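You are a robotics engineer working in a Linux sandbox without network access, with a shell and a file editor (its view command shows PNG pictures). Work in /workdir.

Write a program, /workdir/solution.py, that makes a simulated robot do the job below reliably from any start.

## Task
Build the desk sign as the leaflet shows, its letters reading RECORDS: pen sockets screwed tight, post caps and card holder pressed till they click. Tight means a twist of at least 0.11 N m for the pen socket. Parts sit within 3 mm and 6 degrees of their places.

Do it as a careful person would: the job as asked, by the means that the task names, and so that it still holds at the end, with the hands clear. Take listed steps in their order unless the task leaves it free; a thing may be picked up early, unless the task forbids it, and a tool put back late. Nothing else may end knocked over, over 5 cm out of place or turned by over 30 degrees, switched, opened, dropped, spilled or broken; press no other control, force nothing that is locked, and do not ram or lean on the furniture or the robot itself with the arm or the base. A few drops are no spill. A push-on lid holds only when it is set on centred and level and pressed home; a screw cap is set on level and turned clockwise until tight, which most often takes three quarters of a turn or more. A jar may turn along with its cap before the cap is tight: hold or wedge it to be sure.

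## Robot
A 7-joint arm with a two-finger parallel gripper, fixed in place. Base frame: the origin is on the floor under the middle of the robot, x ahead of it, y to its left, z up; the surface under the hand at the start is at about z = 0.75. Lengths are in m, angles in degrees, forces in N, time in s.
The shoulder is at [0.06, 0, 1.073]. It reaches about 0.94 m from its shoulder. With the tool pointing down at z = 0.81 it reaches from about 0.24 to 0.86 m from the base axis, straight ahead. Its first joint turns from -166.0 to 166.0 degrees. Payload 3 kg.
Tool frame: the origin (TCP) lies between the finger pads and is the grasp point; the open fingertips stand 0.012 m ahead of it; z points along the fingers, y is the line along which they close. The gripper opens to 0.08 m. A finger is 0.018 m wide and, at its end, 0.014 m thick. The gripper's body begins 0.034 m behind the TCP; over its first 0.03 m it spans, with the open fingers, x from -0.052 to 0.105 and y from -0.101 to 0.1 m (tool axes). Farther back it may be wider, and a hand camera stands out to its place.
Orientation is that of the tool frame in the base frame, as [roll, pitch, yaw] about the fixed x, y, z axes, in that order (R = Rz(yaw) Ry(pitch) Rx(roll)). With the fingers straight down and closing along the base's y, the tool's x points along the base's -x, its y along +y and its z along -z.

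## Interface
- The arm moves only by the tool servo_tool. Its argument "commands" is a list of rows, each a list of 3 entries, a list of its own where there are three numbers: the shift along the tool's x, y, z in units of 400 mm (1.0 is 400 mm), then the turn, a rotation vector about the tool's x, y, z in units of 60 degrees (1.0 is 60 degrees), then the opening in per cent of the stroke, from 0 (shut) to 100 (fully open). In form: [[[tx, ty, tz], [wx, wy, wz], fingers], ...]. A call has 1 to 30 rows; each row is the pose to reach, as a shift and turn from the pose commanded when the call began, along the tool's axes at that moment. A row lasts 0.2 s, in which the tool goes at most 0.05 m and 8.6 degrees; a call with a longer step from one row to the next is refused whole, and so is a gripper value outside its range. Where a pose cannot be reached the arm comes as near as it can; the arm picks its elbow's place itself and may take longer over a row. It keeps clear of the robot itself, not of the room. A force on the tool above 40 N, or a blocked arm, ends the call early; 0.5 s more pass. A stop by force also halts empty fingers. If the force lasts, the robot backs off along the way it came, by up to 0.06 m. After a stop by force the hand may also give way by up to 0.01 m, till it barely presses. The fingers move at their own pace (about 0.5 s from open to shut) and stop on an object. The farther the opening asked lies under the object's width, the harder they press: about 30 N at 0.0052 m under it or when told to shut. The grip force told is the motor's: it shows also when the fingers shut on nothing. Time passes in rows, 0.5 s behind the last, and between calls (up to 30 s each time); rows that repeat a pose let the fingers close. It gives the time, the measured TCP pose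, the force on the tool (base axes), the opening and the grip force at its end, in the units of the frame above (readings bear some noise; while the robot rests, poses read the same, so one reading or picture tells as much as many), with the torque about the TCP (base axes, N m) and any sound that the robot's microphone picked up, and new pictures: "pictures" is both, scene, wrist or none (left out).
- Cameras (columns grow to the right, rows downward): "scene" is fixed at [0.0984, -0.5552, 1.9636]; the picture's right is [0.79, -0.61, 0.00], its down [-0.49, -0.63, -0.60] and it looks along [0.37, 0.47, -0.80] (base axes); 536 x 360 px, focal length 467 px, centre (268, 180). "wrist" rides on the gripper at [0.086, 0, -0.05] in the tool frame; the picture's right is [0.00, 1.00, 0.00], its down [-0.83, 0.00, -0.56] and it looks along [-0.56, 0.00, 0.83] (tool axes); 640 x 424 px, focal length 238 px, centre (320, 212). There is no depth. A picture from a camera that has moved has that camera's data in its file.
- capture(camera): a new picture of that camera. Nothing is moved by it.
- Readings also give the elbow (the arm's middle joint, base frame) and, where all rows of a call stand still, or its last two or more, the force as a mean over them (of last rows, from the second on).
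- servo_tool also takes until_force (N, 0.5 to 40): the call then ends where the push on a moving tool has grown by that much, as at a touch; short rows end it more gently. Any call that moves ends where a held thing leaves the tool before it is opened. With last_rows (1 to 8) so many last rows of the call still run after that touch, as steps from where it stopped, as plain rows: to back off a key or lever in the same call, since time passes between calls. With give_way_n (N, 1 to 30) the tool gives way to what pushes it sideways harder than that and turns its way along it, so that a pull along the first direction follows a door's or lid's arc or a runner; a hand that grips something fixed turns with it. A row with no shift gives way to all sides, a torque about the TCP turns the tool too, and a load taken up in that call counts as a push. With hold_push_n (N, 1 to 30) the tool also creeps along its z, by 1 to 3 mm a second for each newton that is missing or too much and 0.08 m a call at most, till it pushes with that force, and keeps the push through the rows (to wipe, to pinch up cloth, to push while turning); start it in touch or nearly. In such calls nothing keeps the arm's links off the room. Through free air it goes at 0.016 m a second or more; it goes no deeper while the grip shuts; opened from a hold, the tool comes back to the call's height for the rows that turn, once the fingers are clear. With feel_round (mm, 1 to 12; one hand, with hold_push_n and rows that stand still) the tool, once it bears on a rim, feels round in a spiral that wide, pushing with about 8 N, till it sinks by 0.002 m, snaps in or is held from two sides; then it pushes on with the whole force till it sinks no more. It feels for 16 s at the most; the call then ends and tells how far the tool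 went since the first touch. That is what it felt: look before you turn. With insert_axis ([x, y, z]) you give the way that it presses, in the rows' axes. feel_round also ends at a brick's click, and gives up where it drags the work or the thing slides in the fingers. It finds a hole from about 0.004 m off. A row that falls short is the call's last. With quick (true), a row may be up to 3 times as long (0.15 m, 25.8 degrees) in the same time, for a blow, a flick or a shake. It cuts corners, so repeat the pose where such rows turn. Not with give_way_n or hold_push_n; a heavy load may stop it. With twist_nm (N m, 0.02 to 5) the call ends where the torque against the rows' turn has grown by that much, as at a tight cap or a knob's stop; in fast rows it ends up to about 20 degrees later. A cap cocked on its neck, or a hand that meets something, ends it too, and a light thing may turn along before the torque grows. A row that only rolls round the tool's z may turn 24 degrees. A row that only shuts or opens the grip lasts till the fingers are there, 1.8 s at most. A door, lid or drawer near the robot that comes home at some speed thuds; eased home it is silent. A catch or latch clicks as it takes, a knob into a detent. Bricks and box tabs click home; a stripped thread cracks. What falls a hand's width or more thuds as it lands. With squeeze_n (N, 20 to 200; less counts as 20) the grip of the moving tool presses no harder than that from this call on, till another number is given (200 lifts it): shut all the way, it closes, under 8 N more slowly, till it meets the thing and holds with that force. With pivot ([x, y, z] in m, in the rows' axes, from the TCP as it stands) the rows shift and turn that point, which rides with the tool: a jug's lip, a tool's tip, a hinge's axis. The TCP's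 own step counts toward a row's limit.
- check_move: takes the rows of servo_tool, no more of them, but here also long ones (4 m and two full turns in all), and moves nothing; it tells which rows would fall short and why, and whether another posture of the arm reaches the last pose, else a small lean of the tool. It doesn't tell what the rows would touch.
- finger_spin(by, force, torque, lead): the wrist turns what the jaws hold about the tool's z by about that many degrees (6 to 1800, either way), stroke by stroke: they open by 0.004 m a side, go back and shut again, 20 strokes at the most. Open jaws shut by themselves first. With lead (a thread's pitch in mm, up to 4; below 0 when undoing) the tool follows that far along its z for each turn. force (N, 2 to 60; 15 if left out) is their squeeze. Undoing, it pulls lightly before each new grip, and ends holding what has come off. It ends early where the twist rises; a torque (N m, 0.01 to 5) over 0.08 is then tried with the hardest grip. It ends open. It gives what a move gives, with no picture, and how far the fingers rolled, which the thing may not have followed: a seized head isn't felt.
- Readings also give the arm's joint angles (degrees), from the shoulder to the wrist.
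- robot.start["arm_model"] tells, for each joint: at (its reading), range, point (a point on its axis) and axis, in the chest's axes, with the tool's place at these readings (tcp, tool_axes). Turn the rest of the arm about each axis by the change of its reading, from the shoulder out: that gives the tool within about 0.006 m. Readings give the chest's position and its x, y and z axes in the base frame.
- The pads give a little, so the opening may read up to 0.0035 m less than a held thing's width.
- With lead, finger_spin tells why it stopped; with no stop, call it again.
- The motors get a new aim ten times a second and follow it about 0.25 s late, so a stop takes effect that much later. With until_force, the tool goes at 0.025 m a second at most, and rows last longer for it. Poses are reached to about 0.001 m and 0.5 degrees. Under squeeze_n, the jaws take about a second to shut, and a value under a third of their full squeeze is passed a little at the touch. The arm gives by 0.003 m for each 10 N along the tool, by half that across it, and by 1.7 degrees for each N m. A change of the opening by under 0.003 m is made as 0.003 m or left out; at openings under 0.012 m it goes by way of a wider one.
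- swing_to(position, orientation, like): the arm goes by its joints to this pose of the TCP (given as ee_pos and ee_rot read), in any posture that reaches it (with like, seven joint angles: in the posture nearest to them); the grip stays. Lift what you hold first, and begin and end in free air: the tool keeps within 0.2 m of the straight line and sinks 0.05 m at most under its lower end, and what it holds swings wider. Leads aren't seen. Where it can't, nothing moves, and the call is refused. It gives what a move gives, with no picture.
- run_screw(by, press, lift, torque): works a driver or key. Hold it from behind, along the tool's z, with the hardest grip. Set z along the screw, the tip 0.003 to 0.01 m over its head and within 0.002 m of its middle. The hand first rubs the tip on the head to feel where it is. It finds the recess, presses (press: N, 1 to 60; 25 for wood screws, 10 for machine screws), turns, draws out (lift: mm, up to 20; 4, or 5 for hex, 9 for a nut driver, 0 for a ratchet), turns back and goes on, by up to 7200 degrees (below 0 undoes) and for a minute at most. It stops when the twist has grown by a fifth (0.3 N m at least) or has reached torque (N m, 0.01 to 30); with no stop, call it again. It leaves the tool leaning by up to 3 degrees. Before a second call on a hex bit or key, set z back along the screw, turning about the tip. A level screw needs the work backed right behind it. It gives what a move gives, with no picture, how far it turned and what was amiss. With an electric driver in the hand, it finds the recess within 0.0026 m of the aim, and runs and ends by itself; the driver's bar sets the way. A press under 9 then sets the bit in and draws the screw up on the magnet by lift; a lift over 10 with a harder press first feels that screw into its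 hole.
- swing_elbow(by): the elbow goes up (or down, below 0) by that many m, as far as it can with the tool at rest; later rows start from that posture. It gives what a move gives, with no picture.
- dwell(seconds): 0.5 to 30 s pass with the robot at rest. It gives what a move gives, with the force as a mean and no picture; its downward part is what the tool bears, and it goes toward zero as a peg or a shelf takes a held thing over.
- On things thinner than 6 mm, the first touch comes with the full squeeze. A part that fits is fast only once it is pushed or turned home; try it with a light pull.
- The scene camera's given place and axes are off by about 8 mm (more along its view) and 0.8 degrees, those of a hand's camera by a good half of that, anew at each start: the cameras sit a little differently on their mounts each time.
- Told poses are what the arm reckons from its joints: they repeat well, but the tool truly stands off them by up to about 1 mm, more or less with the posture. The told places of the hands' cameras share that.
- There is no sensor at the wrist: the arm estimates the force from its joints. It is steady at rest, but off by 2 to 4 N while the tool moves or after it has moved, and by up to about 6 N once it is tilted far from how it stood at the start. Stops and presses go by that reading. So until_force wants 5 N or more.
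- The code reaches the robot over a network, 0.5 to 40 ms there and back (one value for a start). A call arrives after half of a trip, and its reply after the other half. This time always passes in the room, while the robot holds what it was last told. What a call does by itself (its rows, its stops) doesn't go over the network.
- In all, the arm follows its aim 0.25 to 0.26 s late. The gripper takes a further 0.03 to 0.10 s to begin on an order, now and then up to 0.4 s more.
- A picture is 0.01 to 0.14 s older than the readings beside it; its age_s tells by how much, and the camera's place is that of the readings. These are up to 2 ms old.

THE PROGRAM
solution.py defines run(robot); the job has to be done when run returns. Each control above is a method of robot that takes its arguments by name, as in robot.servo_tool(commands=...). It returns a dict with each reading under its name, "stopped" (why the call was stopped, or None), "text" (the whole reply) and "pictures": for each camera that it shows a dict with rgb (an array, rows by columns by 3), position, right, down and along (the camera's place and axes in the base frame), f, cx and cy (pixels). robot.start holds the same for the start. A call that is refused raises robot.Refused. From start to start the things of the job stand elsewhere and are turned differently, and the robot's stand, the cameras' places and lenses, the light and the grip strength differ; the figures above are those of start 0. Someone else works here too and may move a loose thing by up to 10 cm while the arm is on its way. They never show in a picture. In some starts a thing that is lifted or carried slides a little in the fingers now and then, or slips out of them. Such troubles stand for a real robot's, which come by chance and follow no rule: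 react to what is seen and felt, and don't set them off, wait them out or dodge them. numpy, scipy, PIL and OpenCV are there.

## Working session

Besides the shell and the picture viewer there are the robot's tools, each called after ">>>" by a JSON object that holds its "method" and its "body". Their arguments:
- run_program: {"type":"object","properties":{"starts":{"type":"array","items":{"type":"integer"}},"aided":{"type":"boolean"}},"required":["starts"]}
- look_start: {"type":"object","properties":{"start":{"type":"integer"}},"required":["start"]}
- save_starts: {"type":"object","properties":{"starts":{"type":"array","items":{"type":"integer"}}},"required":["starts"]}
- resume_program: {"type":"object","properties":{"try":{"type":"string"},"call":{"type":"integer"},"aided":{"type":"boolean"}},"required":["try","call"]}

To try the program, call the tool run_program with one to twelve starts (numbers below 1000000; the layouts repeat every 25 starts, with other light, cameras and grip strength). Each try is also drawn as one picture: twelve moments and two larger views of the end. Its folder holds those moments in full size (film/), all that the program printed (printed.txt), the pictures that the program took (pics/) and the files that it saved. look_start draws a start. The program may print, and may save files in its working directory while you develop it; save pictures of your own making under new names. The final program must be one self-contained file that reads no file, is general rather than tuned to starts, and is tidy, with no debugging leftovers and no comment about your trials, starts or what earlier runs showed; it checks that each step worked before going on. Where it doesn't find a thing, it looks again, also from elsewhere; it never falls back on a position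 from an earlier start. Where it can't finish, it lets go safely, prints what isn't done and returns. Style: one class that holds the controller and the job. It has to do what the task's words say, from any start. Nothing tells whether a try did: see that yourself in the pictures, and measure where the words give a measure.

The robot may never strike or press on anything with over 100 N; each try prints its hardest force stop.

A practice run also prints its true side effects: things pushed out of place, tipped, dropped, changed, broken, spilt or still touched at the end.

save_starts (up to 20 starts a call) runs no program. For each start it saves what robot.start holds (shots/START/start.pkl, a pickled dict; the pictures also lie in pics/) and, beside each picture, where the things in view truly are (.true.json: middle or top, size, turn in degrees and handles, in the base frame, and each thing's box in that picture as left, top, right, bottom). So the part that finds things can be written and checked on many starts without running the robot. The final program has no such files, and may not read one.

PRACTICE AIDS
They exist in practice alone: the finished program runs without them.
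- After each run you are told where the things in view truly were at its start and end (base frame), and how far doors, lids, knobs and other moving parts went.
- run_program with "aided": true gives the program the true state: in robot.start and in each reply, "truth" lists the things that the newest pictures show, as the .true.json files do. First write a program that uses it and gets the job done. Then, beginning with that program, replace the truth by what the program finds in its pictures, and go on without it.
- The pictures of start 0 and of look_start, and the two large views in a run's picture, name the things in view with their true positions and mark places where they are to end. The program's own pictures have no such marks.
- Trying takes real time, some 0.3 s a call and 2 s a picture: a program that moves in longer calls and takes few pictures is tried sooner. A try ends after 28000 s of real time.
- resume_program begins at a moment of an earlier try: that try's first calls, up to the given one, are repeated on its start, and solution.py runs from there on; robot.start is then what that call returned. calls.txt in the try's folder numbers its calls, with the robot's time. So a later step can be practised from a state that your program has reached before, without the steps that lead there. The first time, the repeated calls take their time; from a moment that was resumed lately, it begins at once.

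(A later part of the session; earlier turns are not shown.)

```bash
cd /workdir; python3 -c "
import json,pickle
import numpy as np, cv2
from PIL import Image
for s in range(25):
    T={}
    for c in ('scene','wrist'):
        for t in json.load(open(f'shots/{s}/pics/000_{c}.true.json'))['things']:
            T[(t['name'],tuple(t['centre']))]=t
    L=list(T.values())
    pl=[t for t in L if t['name']=='sign plinth'][0]
    a=np.radians(pl['yaw']+90); R=np.array([[np.cos(a),np.sin(a)],[-np.sin(a),np.cos(a)]])
    f=lambda t: (np.round(R@(np.array(t['centre'][:2])-pl['centre'][:2])*1000).astype(int).tolist(), int((t['yaw']-pl['yaw']+180)%360-180), t['tilt'])
    print(s,pl['centre'][:2],pl['yaw'],'plate',[f(t) for t in L if t['name']=='name plate'],'pack',[f(t) for t in L if t['name']=='card pack'],'loose',[f(t) for t in L if t['name']=='letter block' and t['centre'][2]<0.779], [ (t['name'][:4],f(t),t['centre'][2]) for t in L if t['name'] in ('clip pot','violet inkpot')], [t['tilt'] for t in L if 'post' in t['name']])
W=Image.new('RGB',(536*3,360*3))
for i,s in enumerate([10,12,15,16,19,20,22,23,24]):
    W.paste(Image.open(f'shots/{s}/pics/000_scene.png'),((i%3)*536,(i//3)*360))
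W.save('v/b.png')
"
```

```text
0 [0.635, 0.06] -90.0 plate [([115, 325], 0, 0)] pack [([100, -260], 0, 0)] loose [([151, 351], 170, 0), ([-219, 208], -8, 0)] [('clip', ([7, -269], 72, 0), 0.781), ('viol', ([-31, -335], 75, 0), 0.791)] [0, 0]
1 [0.585, 0.01] -90.0 plate [([115, 325], 0, 0)] pack [([100, -260], 0, 0)] loose [([174, 253], 90, 90), ([-159, 224], -110, 0), ([156, 345], -64, 0)] [('clip', ([-71, -199], -57, 0), 0.781), ('viol', ([-22, -357], 42, 0), 0.791)] [0, 0]
2 [0.644, -0.147] -90.0 plate [([106, 332], 0, 0)] pack [([73, -251], 3, 0)] loose [([-151, 283], 134, 0)] [('clip', ([-55, -405], -69, 0), 0.781), ('viol', ([-93, -286], -140, 0), 0.791)] [0, 0]
3 [0.585, -0.04] -90.0 plate [([115, 325], 0, 0)] pack [([100, -260], 0, 0)] loose [([158, 282], -171, 0), ([-171, 293], -69, 0)] [('clip', ([-60, -420], 0, 0), 0.781), ('viol', ([-86, -349], -71, 0), 0.791)] [0, 0]
4 [0.585, 0.01] -90.0 plate [([113, 304], -12, 0)] pack [([101, -257], -2, 0)] loose [([148, 280], -50, 0)] [('clip', ([2, -411], 23, 0), 0.781), ('viol', ([-96, -352], -152, 0), 0.791)] [0, 0]
5 [0.685, -0.04] -90.0 plate [([115, 325], 0, 0)] pack [([100, -260], 0, 0)] loose [([150, 321], -1, 0), ([-177, 225], 37, 0)] [('clip', ([-60, -420], 0, 0), 0.781), ('viol', ([-96, -371], 163, 0), 0.791)] [0, 0]
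6 [0.585, 0.06] -90.0 plate [([115, 325], 0, 0)] pack [([84, -265], -1, 0)] loose [([162, 331], 178, 0), ([164, 411], -107, 0), ([149, 264], -92, 0), ([-228, 236], -115, 0)] [('clip', ([-9, -292], -56, 0), 0.781), ('viol', ([-65, -177], 155, 45), 0.783)] [0, 0]
7 [0.585, 0.01] -90.0 plate [([115, 325], 0, 0)] pack [([100, -260], 0, 0)] loose [([-141, 277], 101, 0)] [('clip', ([2, -420], 39, 0), 0.781), ('viol', ([-43, -324], -164, 0), 0.791)] [0, 0]
8 [0.583, -0.093] -90.0 plate [([117, 328], 0, 0)] pack [([102, -257], 0, 0)] loose [([161, 265], -98, 0), ([-211, 229], -161, 0), ([195, 354], 108, 90)] [('clip', ([-58, -417], 0, 0), 0.781), ('viol', ([-96, -195], -176, 0), 0.791)] [0, 0]
9 [0.585, 0.01] -90.0 plate [([115, 325], 0, 0)] pack [([100, -260], 0, 0)] loose [([179, 244], 165, 90), ([-144, 297], 152, 0)] [('clip', ([-41, -395], 137, 0), 0.781), ('viol', ([10, -212], -2, 0), 0.791)] [0, 0]
10 [0.635, -0.14] -90.0 plate [([115, 325], 0, 0)] pack [([100, -260], 0, 0)] loose [([-119, 267], -168, 0), ([154, 417], -43, 0), ([154, 344], 120, 0), ([-267, 246], 155, 0)] [('clip', ([-60, -420], 0, 0), 0.781), ('viol', ([-2, -411], -78, 0), 0.791)] [0, 0]
11 [0.585, 0.01] -90.0 plate [([115, 325], 0, 0)] pack [([100, -260], 0, 0)] loose [([153, 262], 27, 0), ([-190, 227], -171, 0), ([161, 362], 88, 0), ([-146, 288], -29, 0)] [('clip', ([-101, -399], 151, 0), 0.781), ('viol', ([-86, -315], -134, 0), 0.791)] [0, 0]
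12 [0.685, -0.04] -90.0 plate [([115, 325], 0, 0)] pack [([82, -252], 4, 0)] loose [([-173, 235], -37, 0)] [('clip', ([-36, -227], 115, 0), 0.781), ('viol', ([-78, -363], -68, 0), 0.791)] [0, 0]
13 [0.635, -0.04] -90.0 plate [([115, 325], 0, 0)] pack [([100, -260], 0, 0)] loose [([156, 323], -99, 0), ([-189, 236], 158, 0)] [('clip', ([-82, -313], -100, 0), 0.781), ('viol', ([-136, -161], 86, 90), 0.762)] [0, 0]
14 [0.635, 0.01] -90.0 plate [([115, 325], 0, 0)] pack [([100, -260], 0, 0)] loose [([-170, 225], -168, 0), ([158, 410], 76, 0)] [('clip', ([-4, -285], 77, 0), 0.781), ('viol', ([-68, -283], 157, 0), 0.791)] [0, 0]
15 [0.641, -0.095] -90.0 plate [([109, 330], 0, 0)] pack [([79, -256], 2, 0)] loose [([150, 301], -124, 0), ([-130, 286], 97, 0)] [('clip', ([-85, -392], 177, 0), 0.781), ('viol', ([-70, -308], 71, 0), 0.791)] [0, 0]
16 [0.595, -0.042] -94.0 plate [([82, 334], 4, 0)] pack [([108, -251], 4, 0)] loose [([118, 423], 160, 0), ([-251, 213], 167, 0), ([123, 305], 115, 0), ([-183, 269], 23, 0)] [('clip', ([-131, -428], 1, 90), 0.768), ('viol', ([-94, -223], 160, 0), 0.791)] [0, 0]
17 [0.635, 0.06] -90.0 plate [([115, 325], 0, 0)] pack [([100, -260], 0, 0)] loose [([164, 288], 22, 0), ([-194, 227], -114, 0), ([156, 331], -176, 0), ([-150, 246], 94, 0)] [('clip', ([-60, -420], 0, 0), 0.781), ('viol', ([-12, -364], -93, 0), 0.791)] [0, 0]
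18 [0.635, -0.04] -90.0 plate [([115, 325], 0, 0)] pack [([100, -260], 0, 0)] loose [([177, 427], 24, 90), ([-270, 231], -154, 0)] [('clip', ([-100, -411], 168, 0), 0.781), ('viol', ([-24, -333], -95, 0), 0.791)] [0, 0]
19 [0.635, -0.09] -90.0 plate [([115, 325], 0, 0)] pack [([100, -260], 0, 0)] loose [([163, 321], -82, 0), ([-186, 218], 118, 0)] [('clip', ([-55, -339], 59, 0), 0.781), ('viol', ([-137, -315], 57, 90), 0.765)] [0, 0]
20 [0.589, 0.005] -89.0 plate [([117, 328], -1, 0)] pack [([92, -257], -1, 0)] loose [([-145, 303], -74, 0), ([155, 355], 65, 0), ([-229, 223], 86, 0)] [('clip', ([-105, -305], 81, 0), 0.781), ('viol', ([-46, -368], 177, 0), 0.791)] [0, 0]
21 [0.635, 0.06] -90.0 plate [([115, 325], 0, 0)] pack [([100, -260], 0, 0)] loose [([148, 318], -6, 0), ([-148, 287], 83, 0), ([-186, 225], 44, 0)] [('clip', ([-2, -354], -130, 0), 0.781), ('viol', ([-148, -302], 106, 90), 0.765)] [0, 0]
22 [0.591, 0.004] -93.0 plate [([92, 336], 3, 0)] pack [([107, -249], 3, 0)] loose [([-171, 230], 106, 0), ([-234, 266], 57, 0)] [('clip', ([-44, -367], 176, 0), 0.781), ('viol', ([-55, -221], -103, 0), 0.791)] [0, 0]
23 [0.35, -0.477] -135.0 plate [([115, 325], 0, 0)] pack [([100, -260], 0, 0)] loose [([159, 411], -58, 0), ([159, 315], 21, 0), ([-213, 251], -32, 0)] [('clip', ([-147, -406], 0, 92), 0.768), ('viol', ([-56, -281], -66, 0), 0.791)] [0, 0]
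24 [0.456, -0.442] -135.0 plate [([115, 325], 0, 0)] pack [([100, -260], 0, 0)] loose [([173, 325], 156, 90), ([155, 279], -102, 0)] [('clip', ([-59, -420], 0, 0), 0.781), ('viol', ([-87, -301], 97, 0), 0.791)] [0, 0]
```

View /workdir/v/b.png

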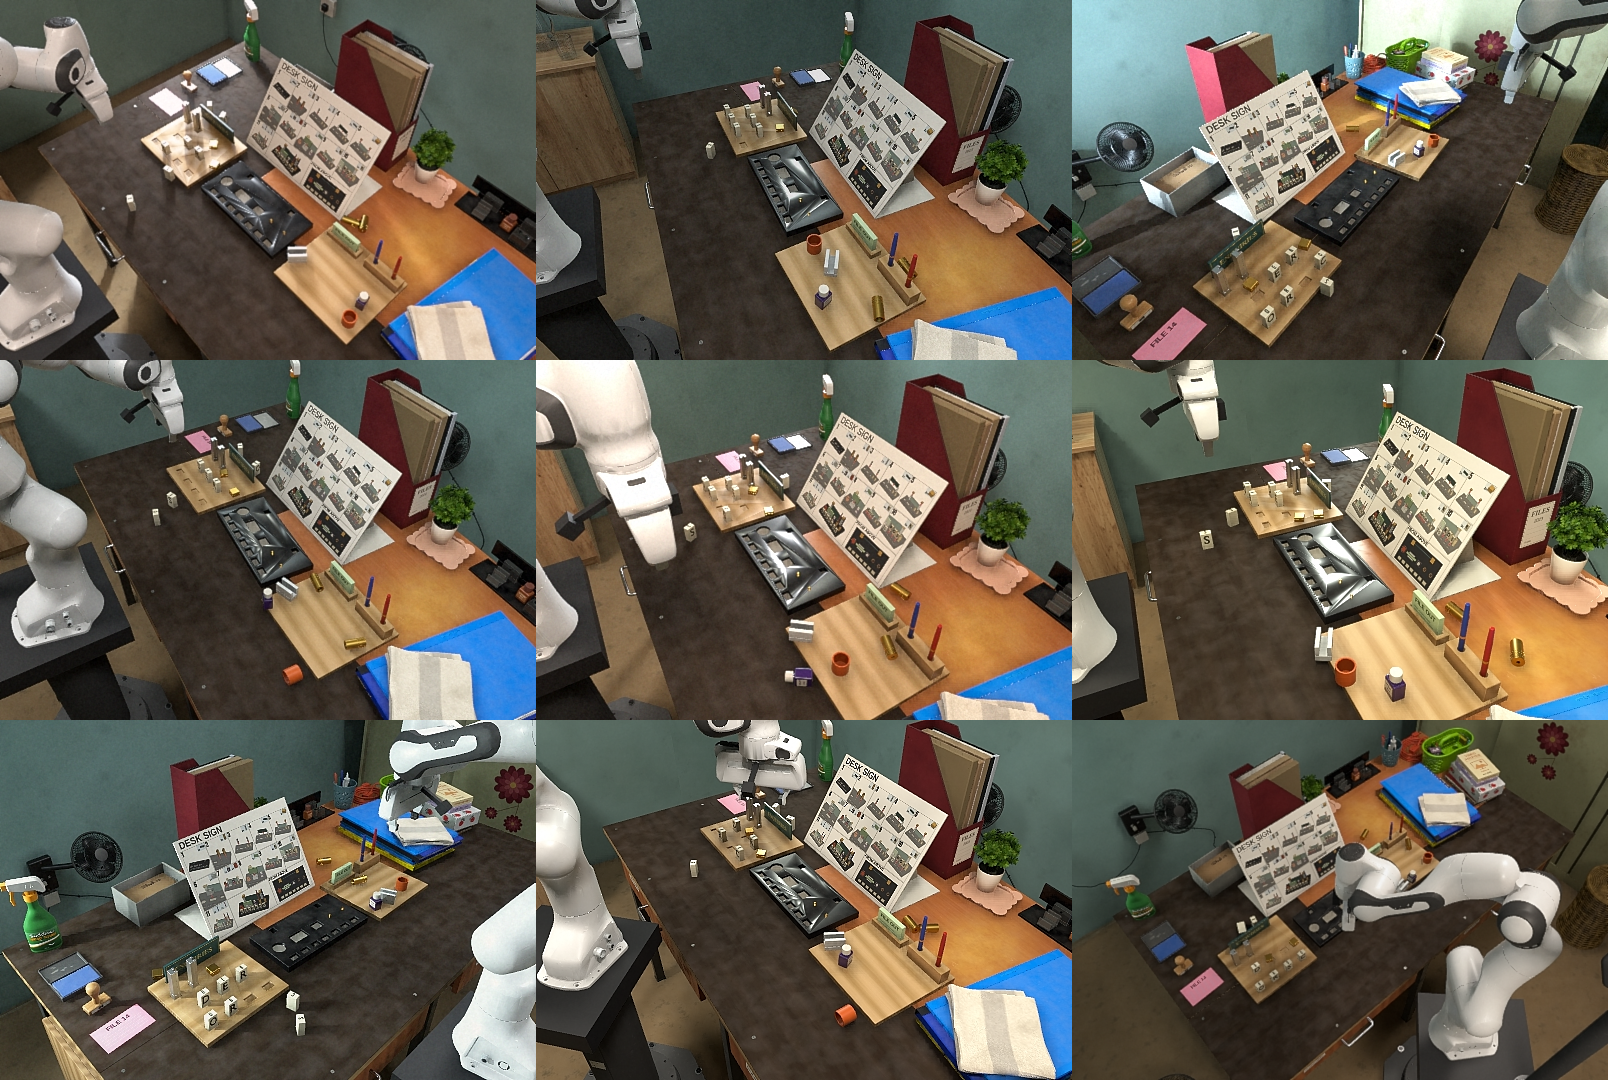

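```bash
cd /workdir; mkdir -p dev; cat > dev/base.py <<'EOF'
import numpy as np, cv2, pickle, time
from scipy.spatial.transform import Rotation as Rot

def down(yaw, tilt=0.0, side=0.0):
    """tool pointing down; yaw = heading the camera looks to; tilt>0 swings the fingers towards that heading"""
    return (Rot.from_euler('z', yaw, degrees=True) * Rot.from_euler('y', -tilt, degrees=True) * Rot.from_euler('x', side, degrees=True)).as_matrix() @ np.diag([-1., 1., -1.])

class Arm:
    def __init__(s, robot):
        s.r = robot; s.last = robot.start
        s.p = np.array(robot.start['ee_pos'], float)
        s.R = Rot.from_euler('xyz', robot.start['ee_rot'], degrees=True).as_matrix()
        s.g = 100.0
    def meas(s):
        return np.array(s.last['ee_pos'], float), Rot.from_euler('xyz', s.last['ee_rot'], degrees=True).as_matrix()
    def sync(s):
        s.p, s.R = s.meas()
    def go(s, p=None, R=None, g=None, step=0.045, ang=8.0, hold=0, **kw):
        p = s.p if p is None else np.array(p, float); R = s.R if R is None else R
        g = s.g if g is None else g
        while True:
            d = s.R.T @ (p - s.p); w = Rot.from_matrix(s.R.T @ R).as_rotvec(degrees=True)
            n = max(1, int(np.ceil(max(np.linalg.norm(d) / step, np.linalg.norm(w) / ang))))
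            m = min(n, 30 - hold)
            rows = [[list(d * k / n / 0.4), list(w * k / n / 60), g] for k in range(1, m + 1)]
            if m == n: rows += [rows[-1]] * hold
            s.last = s.r.servo_tool(commands=rows, **kw); s.g = g
            if s.last['stopped']:
                print('stopped', s.last['stopped']); s.sync(); return s.last
            s.p = s.p + s.R @ d * m / n; s.R = s.R @ Rot.from_rotvec(w * m / n, degrees=True).as_matrix()
            if m == n: return s.last
    def pic(s, cam='wrist'):
        s.last = s.r.capture(camera=cam)
        return s.last['pictures'][cam]
EOF
cat dev/base.py > solution.py; cat >> solution.py <<'EOF'

def run(robot):
    a = Arm(robot)
    print(robot.start.keys())
    if 'truth' in robot.start: print(robot.start['truth'])
    def look(p, R):
        r = a.go(p, R); print(r['text']); 
        q = a.pic(); print({k: v for k, v in q.items() if k != 'rgb'})
    look([0.62, 0.06, 1.0], down(0, 25))
    for y in (0.17, 0.06, -0.05):
        look([0.74, y, 0.99], down(0, 20))
        look([0.70, y, 0.90], down(0, 20))
    look([0.60, 0.06, 0.92], down(0, -20))
    look([0.60, 0.14, 0.86], down(0, -20))
    look([0.60, -0.02, 0.86], down(0, -20))
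    look([0.60, -0.02, 0.98], down(0, -20))
    look([0.62, -0.3, 0.98], down(0, -20))
    look([0.74, -0.25, 0.98], down(0, -20))
    look([0.6, 0.38, 0.98], down(0, -20))
    look([0.6, 0.38, 0.9], down(0, 0))
    print(a.last.keys(), a.last.get('truth'))
EOF
```

```text
(no output)
```

>>> {"method": "run_program", "body": {"starts": [0], "aided": true}}

```text
start 0: the program ran to its end; ended at 27 s after 30 calls; force stops 0; side effects: none; picture: runs/003_start0/film.png
truly, at the start (base frame, m): sign plinth middle [0.635, 0.06, 0.766], turned -90.0 degrees; letter block middle [0.565, 0.415, 0.78], turned -90.0 degrees; letter block middle [0.786, 0.411, 0.772], turned 80.0 degrees; letter block middle [0.565, 0.295, 0.78], turned -90.0 degrees; letter block middle [0.565, 0.475, 0.78], turned -90.0 degrees; letter block middle [0.63, 0.325, 0.78], turned -90.0 degrees; letter block middle [0.63, 0.445, 0.78], turned -90.0 degrees; letter block middle [0.416, 0.268, 0.772], turned -98.0 degrees; grooved post middle [0.698, 0.48, 0.802], turned -90.0 degrees; grooved post middle [0.698, 0.425, 0.802], turned -90.0 degrees; name plate middle [0.75, 0.385, 0.788], turned -90.0 degrees; red desk pen middle [0.734, -0.363, 0.834], turned -90.0 degrees; blue desk pen middle [0.735, -0.303, 0.834], turned -90.0 degrees; clip pot middle [0.642, -0.209, 0.781], turned -18.0 degrees; card pack middle [0.735, -0.2, 0.794], turned -90.0 degrees; violet inkpot middle [0.604, -0.275, 0.791], turned -15.0 degrees
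truly, at the end (base frame, m): sign plinth middle [0.635, 0.06, 0.766], turned -90.0 degrees; letter block middle [0.565, 0.415, 0.78], turned -90.0 degrees; letter block middle [0.786, 0.411, 0.772], turned 80.0 degrees; letter block middle [0.565, 0.295, 0.78], turned -90.0 degrees; letter block middle [0.565, 0.475, 0.78], turned -90.0 degrees; letter block middle [0.63, 0.325, 0.78], turned -90.0 degrees; letter block middle [0.63, 0.445, 0.78], turned -90.0 degrees; letter block middle [0.416, 0.268, 0.772], turned -98.0 degrees; grooved post middle [0.698, 0.48, 0.802], turned -90.0 degrees; grooved post middle [0.698, 0.425, 0.802], turned -90.0 degrees; name plate middle [0.75, 0.385, 0.788], turned -90.0 degrees; red desk pen middle [0.734, -0.363, 0.834], turned -90.0 degrees; blue desk pen middle [0.735, -0.303, 0.834], turned -90.0 degrees; clip pot middle [0.642, -0.209, 0.781], turned -18.0 degrees; card pack middle [0.735, -0.2, 0.794], turned -90.0 degrees; violet inkpot middle [0.604, -0.275, 0.791], turned -15.0 degrees
, 'down': array([ 0.8259, -0.0022,  0.5638]), 'along': array([ 0.5638, -0.0016, -0.8259]), 'f': 237.7, 'cx': 320.0, 'cy': 212.0, 'age_s': 0.025}
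dict_keys(['stopped', 'text', 'taken', 'truth', 'pictures']) [{'name': 'sign plinth', 'centre': [0.635, 0.06, 0.766], 'size': [0.32, 0.16, 0.033], 'yaw': -90.0, 'tilt': 0, 'foot_top_z': [0.75, 0.783]}, {'name': 'letter block', 'centre': [0.565, 0.415, 0.78], 'size': [0.026, 0.016, 0.044], 'yaw': -90.0, 'tilt': 0, 'foot_top_z': [0.758, 0.802]}, {'name': 'letter block', 'centre': [0.786, 0.411, 0.772], 'size': [0.026, 0.016, 0.044], 'yaw': 80.0, 'tilt': 0, 'foot_top_z': [0.75, 0.794]}, {'name': 'letter block', 'centre': [0.565, 0.295, 0.78], 'size': [0.026, 0.016, 0.044], 'yaw': -90.0, 'tilt': 0, 'foot_top_z': [0.758, 0.802]}, {'name': 'letter block', 'centre': [0.565, 0.475, 0.78], 'size': [0.026, 0.016, 0.044], 'yaw': -90.0, 'tilt': 0, 'foot_top_z': [0.758, 0.802]}, {'name': 'letter block', 'centre': [0.63, 0.325, 0.78], 'size': [0.026, 0.016, 0.044], 'yaw': -90.0, 'tilt': 0, 'foot_top_z': [0.758, 0.802]}, {'name': 'letter block', 'centre': [0.63, 0.445, 0.78], 'size': [0.026, 0.016, 0.044], 'yaw': -90.0, 'tilt': 0, 'foot_top_z': [0.758, 0.802]}, {'name': 'letter block', 'centre': [0.416, 0.268, 0.772], 'size': [0.026, 0.016, 0.044], 'yaw': -98.0, 'tilt': 0, 'foot_top_z': [0.75, 0.794]}, {'name': 'grooved post', 'centre': [0.698, 0.48, 0.802], 'size': [0.018, 0.018, 0.088], 'yaw': -90.0, 'tilt': 0, 'foot_top_z': [0.758, 0.846]}, {'name': 'grooved post', 'centre': [0.698, 0.425, 0.802], 'size': [0.018, 0.018, 0.088], 'yaw': -90.0, 'tilt': 0, 'foot_top_z': [0.758, 0.846]}, {'name': 'name plate', 'centre': [0.75, 0.385, 0.788], 'size': [0.172, 0.005, 0.06], 'yaw': -90.0, 'tilt': 0, 'foot_top_z': [0.758, 0.818]}, {'name': 'red desk pen', 'centre': [0.734, -0.363, 0.834], 'size': [0.011, 0.011, 0.132], 'yaw': -90.0, 'tilt': 2, 'foot_top_z': [0.768, 0.9]}, {'name': 'blue desk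 pen', 'centre': [0.735, -0.303, 0.834], 'size': [0.011, 0.011, 0.132], 'yaw': -90.0, 'tilt': 2, 'foot_top_z': [0.768, 0.9]}, {'name': 'clip pot', 'centre': [0.642, -0.209, 0.781], 'size': [0.036, 0.036, 0.034], 'yaw': -18.0, 'tilt': 0, 'foot_top_z': [0.764, 0.798]}, {'name': 'card pack', 'centre': [0.735, -0.2, 0.794], 'size': [0.088, 0.012, 0.052], 'yaw': -90.0, 'tilt': 0, 'foot_top_z': [0.768, 0.82]}, {'name': 'violet inkpot', 'centre': [0.604, -0.275, 0.791], 'size': [0.031, 0.024, 0.054], 'yaw': -15.0, 'tilt': 0, 'foot_top_z': [0.764, 0.818]}]
```

```bash
cd /workdir; ls -R runs/003_start0 | head -70; head -c 1800 runs/003_start0/printed.txt; cat runs/003_start0/calls.txt | head -8 | cut -c1-200
```

```text
runs/003_start0:
calls.txt
film
film.png
pics
printed.txt
solution.py

runs/003_start0/film:
00_0s.png
01_0s.png
02_6s.png
03_6s.png
04_11s.png
05_11s.png
06_17s.png
07_17s.png
08_25s.png
09_25s.png
10_27s.png
11_27s.png

runs/003_start0/pics:
000_scene.json
000_scene.png
000_wrist.json
000_wrist.png
002_wrist.json
002_wrist.png
005_wrist.json
005_wrist.png
007_wrist.json
007_wrist.png
009_wrist.json
009_wrist.png
011_wrist.json
011_wrist.png
014_wrist.json
014_wrist.png
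016_wrist.json
016_wrist.png
018_wrist.json
018_wrist.png
020_wrist.json
020_wrist.png
023_wrist.json
023_wrist.png
025_wrist.json
025_wrist.png
027_wrist.json
027_wrist.png
029_wrist.json
029_wrist.png
032_wrist.json
032_wrist.png
034_wrist.json
034_wrist.png
dict_keys(['stopped', 'text', 'time_s', 'ee_pos', 'ee_rot', 'ft_force', 'torque', 'finger_gap', 'finger_force', 'joint angles', 'elbow', 'chest position', 'chest axes', 'truth', 'pictures', 'arm_model'])
[{'name': 'sign plinth', 'centre': [0.635, 0.06, 0.766], 'size': [0.32, 0.16, 0.033], 'yaw': -90.0, 'tilt': 0, 'foot_top_z': [0.75, 0.783]}, {'name': 'letter block', 'centre': [0.565, 0.415, 0.78], 'size': [0.026, 0.016, 0.044], 'yaw': -90.0, 'tilt': 0, 'foot_top_z': [0.758, 0.802]}, {'name': 'letter block', 'centre': [0.786, 0.411, 0.772], 'size': [0.026, 0.016, 0.044], 'yaw': 80.0, 'tilt': 0, 'foot_top_z': [0.75, 0.794]}, {'name': 'letter block', 'centre': [0.565, 0.295, 0.78], 'size': [0.026, 0.016, 0.044], 'yaw': -90.0, 'tilt': 0, 'foot_top_z': [0.758, 0.802]}, {'name': 'letter block', 'centre': [0.565, 0.475, 0.78], 'size': [0.026, 0.016, 0.044], 'yaw': -90.0, 'tilt': 0, 'foot_top_z': [0.758, 0.802]}, {'name': 'letter block', 'centre': [0.63, 0.325, 0.78], 'size': [0.026, 0.016, 0.044], 'yaw': -90.0, 'tilt': 0, 'foot_top_z': [0.758, 0.802]}, {'name': 'letter block', 'centre': [0.63, 0.445, 0.78], 'size': [0.026, 0.016, 0.044], 'yaw': -90.0, 'tilt': 0, 'foot_top_z': [0.758, 0.802]}, {'name': 'letter block', 'centre': [0.416, 0.268, 0.772], 'size': [0.026, 0.016, 0.044], 'yaw': -98.0, 'tilt': 0, 'foot_top_z': [0.75, 0.794]}, {'name': 'grooved post', 'centre': [0.698, 0.48, 0.802], 'size': [0.018, 0.018, 0.088], 'yaw': -90.0, 'tilt': 0, 'foot_top_z': [0.758, 0.846]}, {'name': 'grooved post', 'centre': [0.698, 0.425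, 0.802], 'size': [0.018, 0.018, 0.088], 'yaw': -90.0, 'tilt': 0, 'foot_top_z': [0.758, 0.846]}, {'name': 'name plate', 'centre': [0.75, 0.385, 0.788], 'size': [0.172, 0.005, 0.06], 'yaw': -90.0, 'tilt': 0, 'foot_top_z': [0.758, 0.818]}, {'name': 'red desk p1 3.5 s servo_tool
2 3.5 s capture
3 5.6 s servo_tool
4 5.6 s capture
5 7.5 s servo_tool
6 7.5 s capture
7 8.8 s servo_tool
8 8.8 s capture
```

```bash
cd /workdir; cat > dev/mont.py <<'EOF'
import sys
from PIL import Image, ImageDraw
def mont(files, out, cols=2, scale=1.0, crop=None):
    ims=[Image.open(f).convert('RGB') for f in files]
    if crop: ims=[i.crop(crop) for i in ims]
    ims=[i.resize((int(i.width*scale),int(i.height*scale)),Image.LANCZOS) for i in ims]
    w=max(i.width for i in ims);h=max(i.height for i in ims)
    W=Image.new('RGB',(w*cols,h*((len(ims)+cols-1)//cols)))
    for k,i in enumerate(ims):
        ImageDraw.Draw(i).text((3,3),files[k].split('/')[-1],fill=(255,255,0))
        W.paste(i,((k%cols)*w,(k//cols)*h))
    W.save(out)
if __name__=='__main__':
    a=sys.argv[1:]
    crop=None
    if a[0].startswith('crop='): crop=tuple(map(int,a.pop(0)[5:].split(',')))
    mont(a[2:],'v/m.png',int(a[0]),float(a[1]),crop)
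EOF
P=runs/003_start0/pics; python3 dev/mont.py 2 1.4 $P/005_wrist.png $P/007_wrist.png $P/009_wrist.png $P/011_wrist.png $P/014_wrist.png $P/016_wrist.png; sed -n 3,22p runs/003_start0/printed.txt | cut -c1-200
```

```text
time_s: 3.5
ee_pos: [0.6196, 0.0608, 0.9997]
ee_rot: [-179.9, 25.2, -179.7]
ft_force: [-0.7, -0.4, -0.5]
torque: [-0.11, -0.08, 0.11]
finger_gap: 0.08
finger_force: 0.0
joint angles: [30.5, 0.3, -24.8, 139.2, -8.6, 15.6, 13.3]
elbow: [0.143, 0.009, 1.3889]
joints allow a turn about the tool's z of: [100.0, -220.0]
chest position: [0.0, 0.0001, 1.0733]
chest axes: [[1.0, 0.0, 0.0], [0.0, 1.0, 0.0], [0.0, 0.0, 1.0]]
{'position': array([0.5188, 0.0597, 1.0083]), 'right': array([-0.0023,  1.    , -0.0017]), 'down': array([0.5097, 0.0027, 0.8603]), 'along': array([ 0.8603,  0.001 , -0.5097]), 'f': 237.7, 'cx': 320.0
time_s: 5.6
ee_pos: [0.7399, 0.1694, 0.9897]
ee_rot: [180.0, 20.2, 180.0]
ft_force: [-1.7, 0.1, -2.1]
torque: [-0.06, -0.16, 0.16]
finger_gap: 0.08
finger_force: 0.0
```

View /workdir/v/m.png

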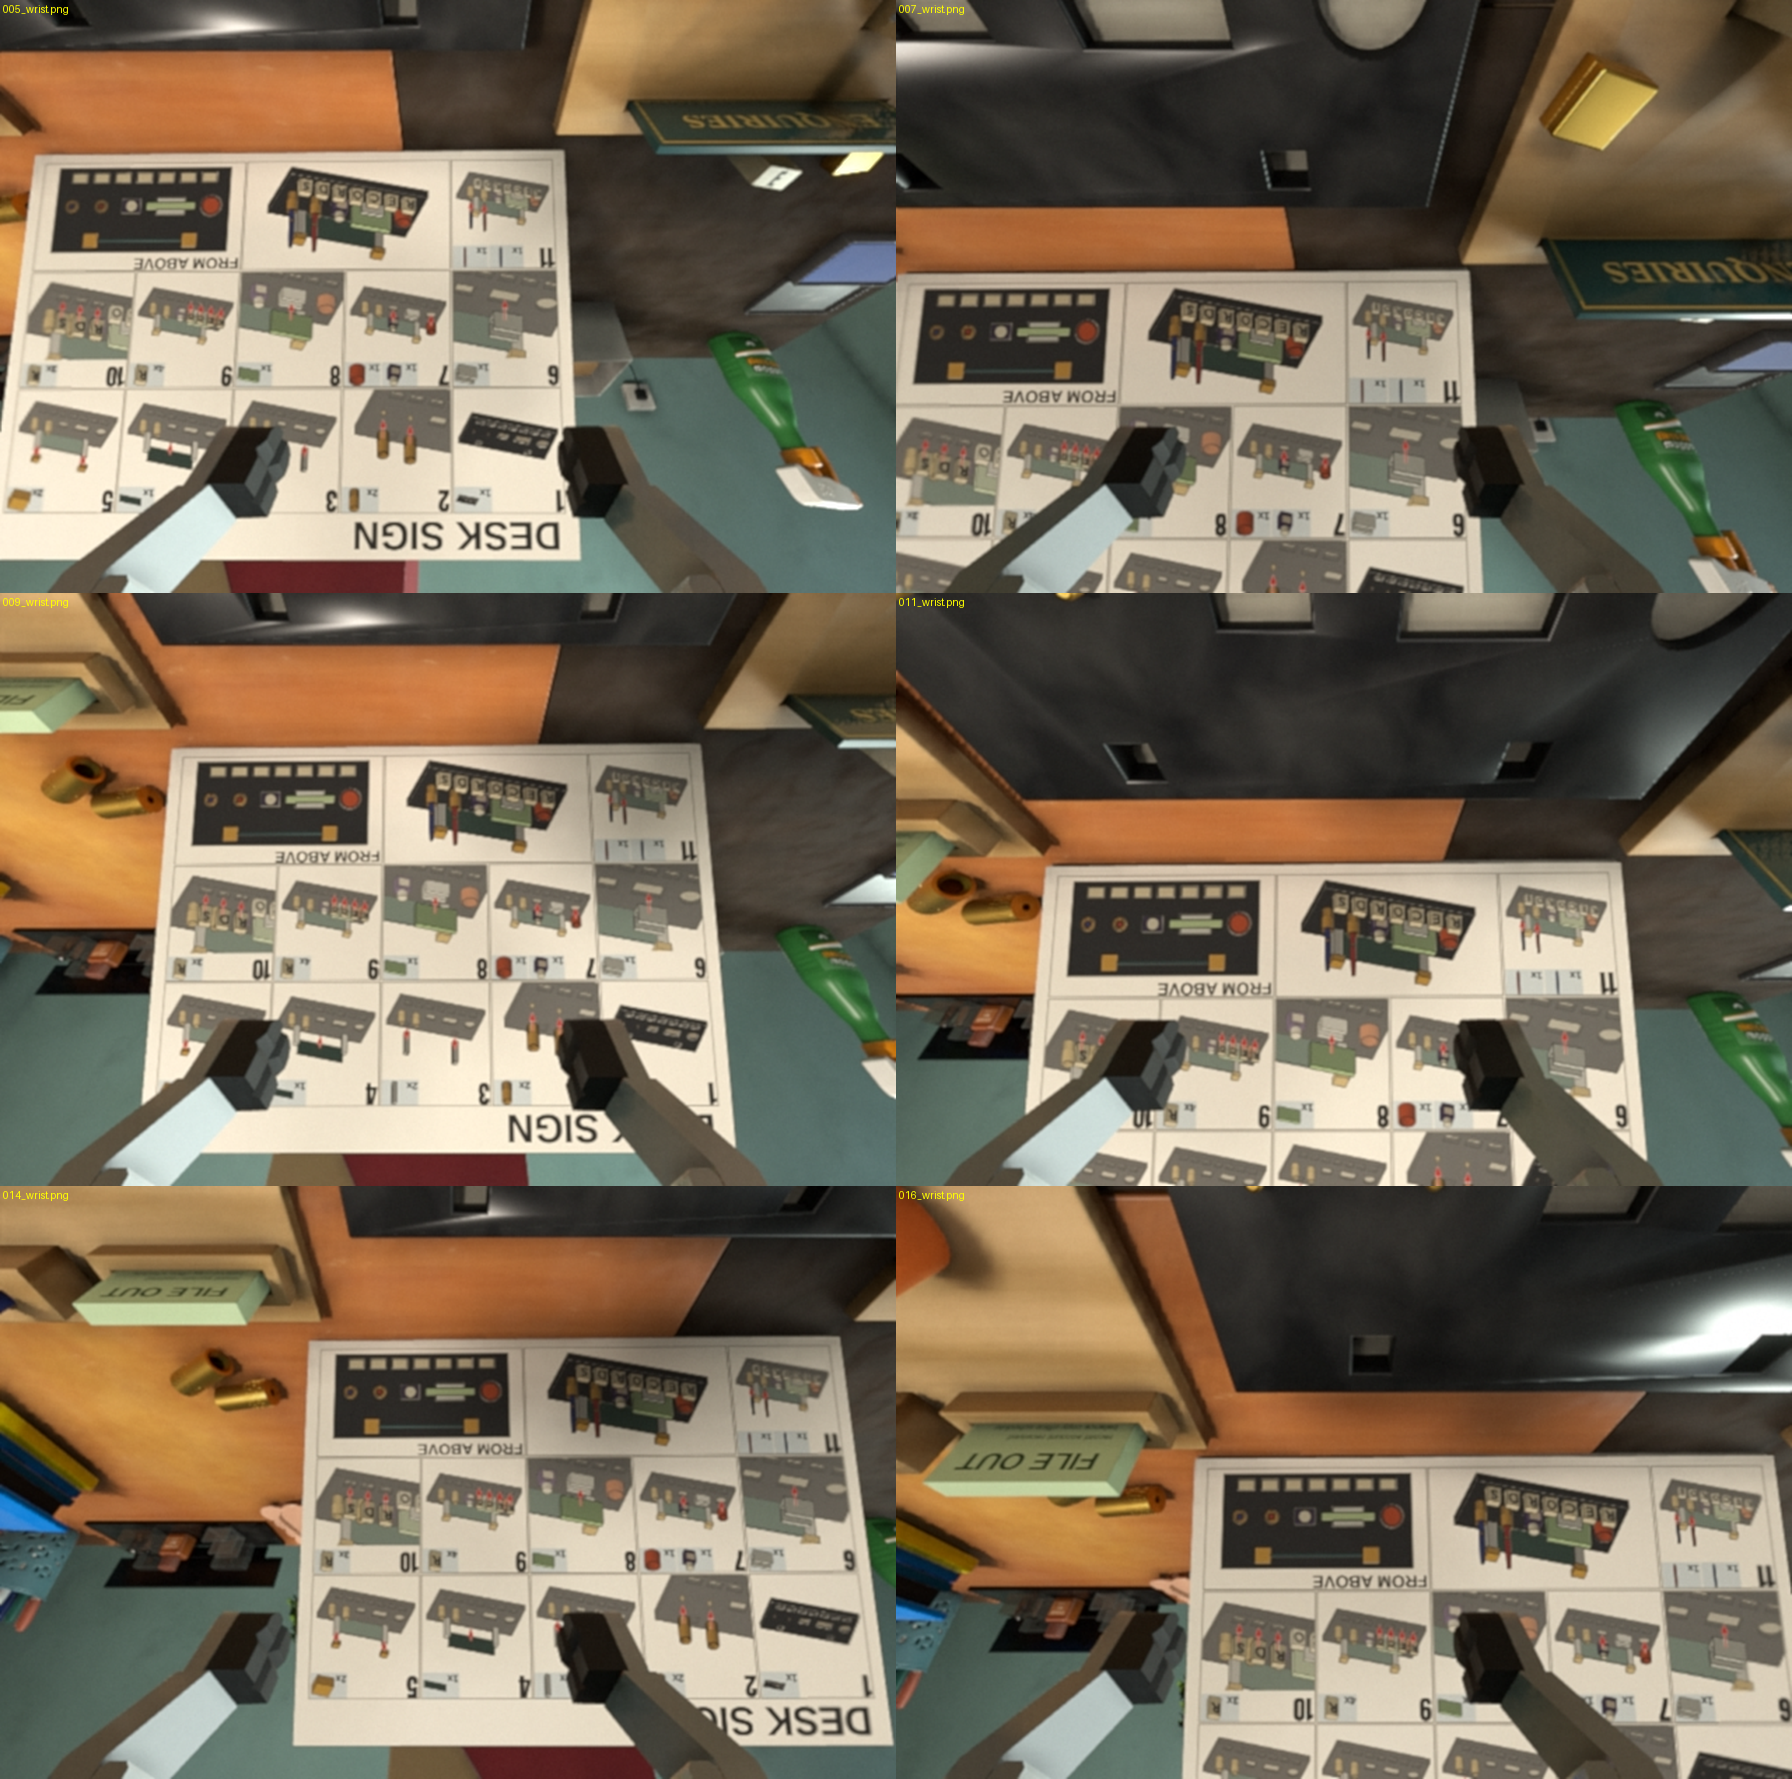

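```bash
cd /workdir; P=runs/003_start0/pics; python3 -c "
from PIL import Image
a=Image.open('$P/011_wrist.png').crop((100,190,540,400)).rotate(180).resize((1540,735),Image.LANCZOS); a.save('v/a.png')
"; python3 dev/mont.py 2 1.3 $P/018_wrist.png $P/020_wrist.png $P/027_wrist.png $P/029_wrist.png $P/032_wrist.png $P/034_wrist.png
```

```text
(no output)
```

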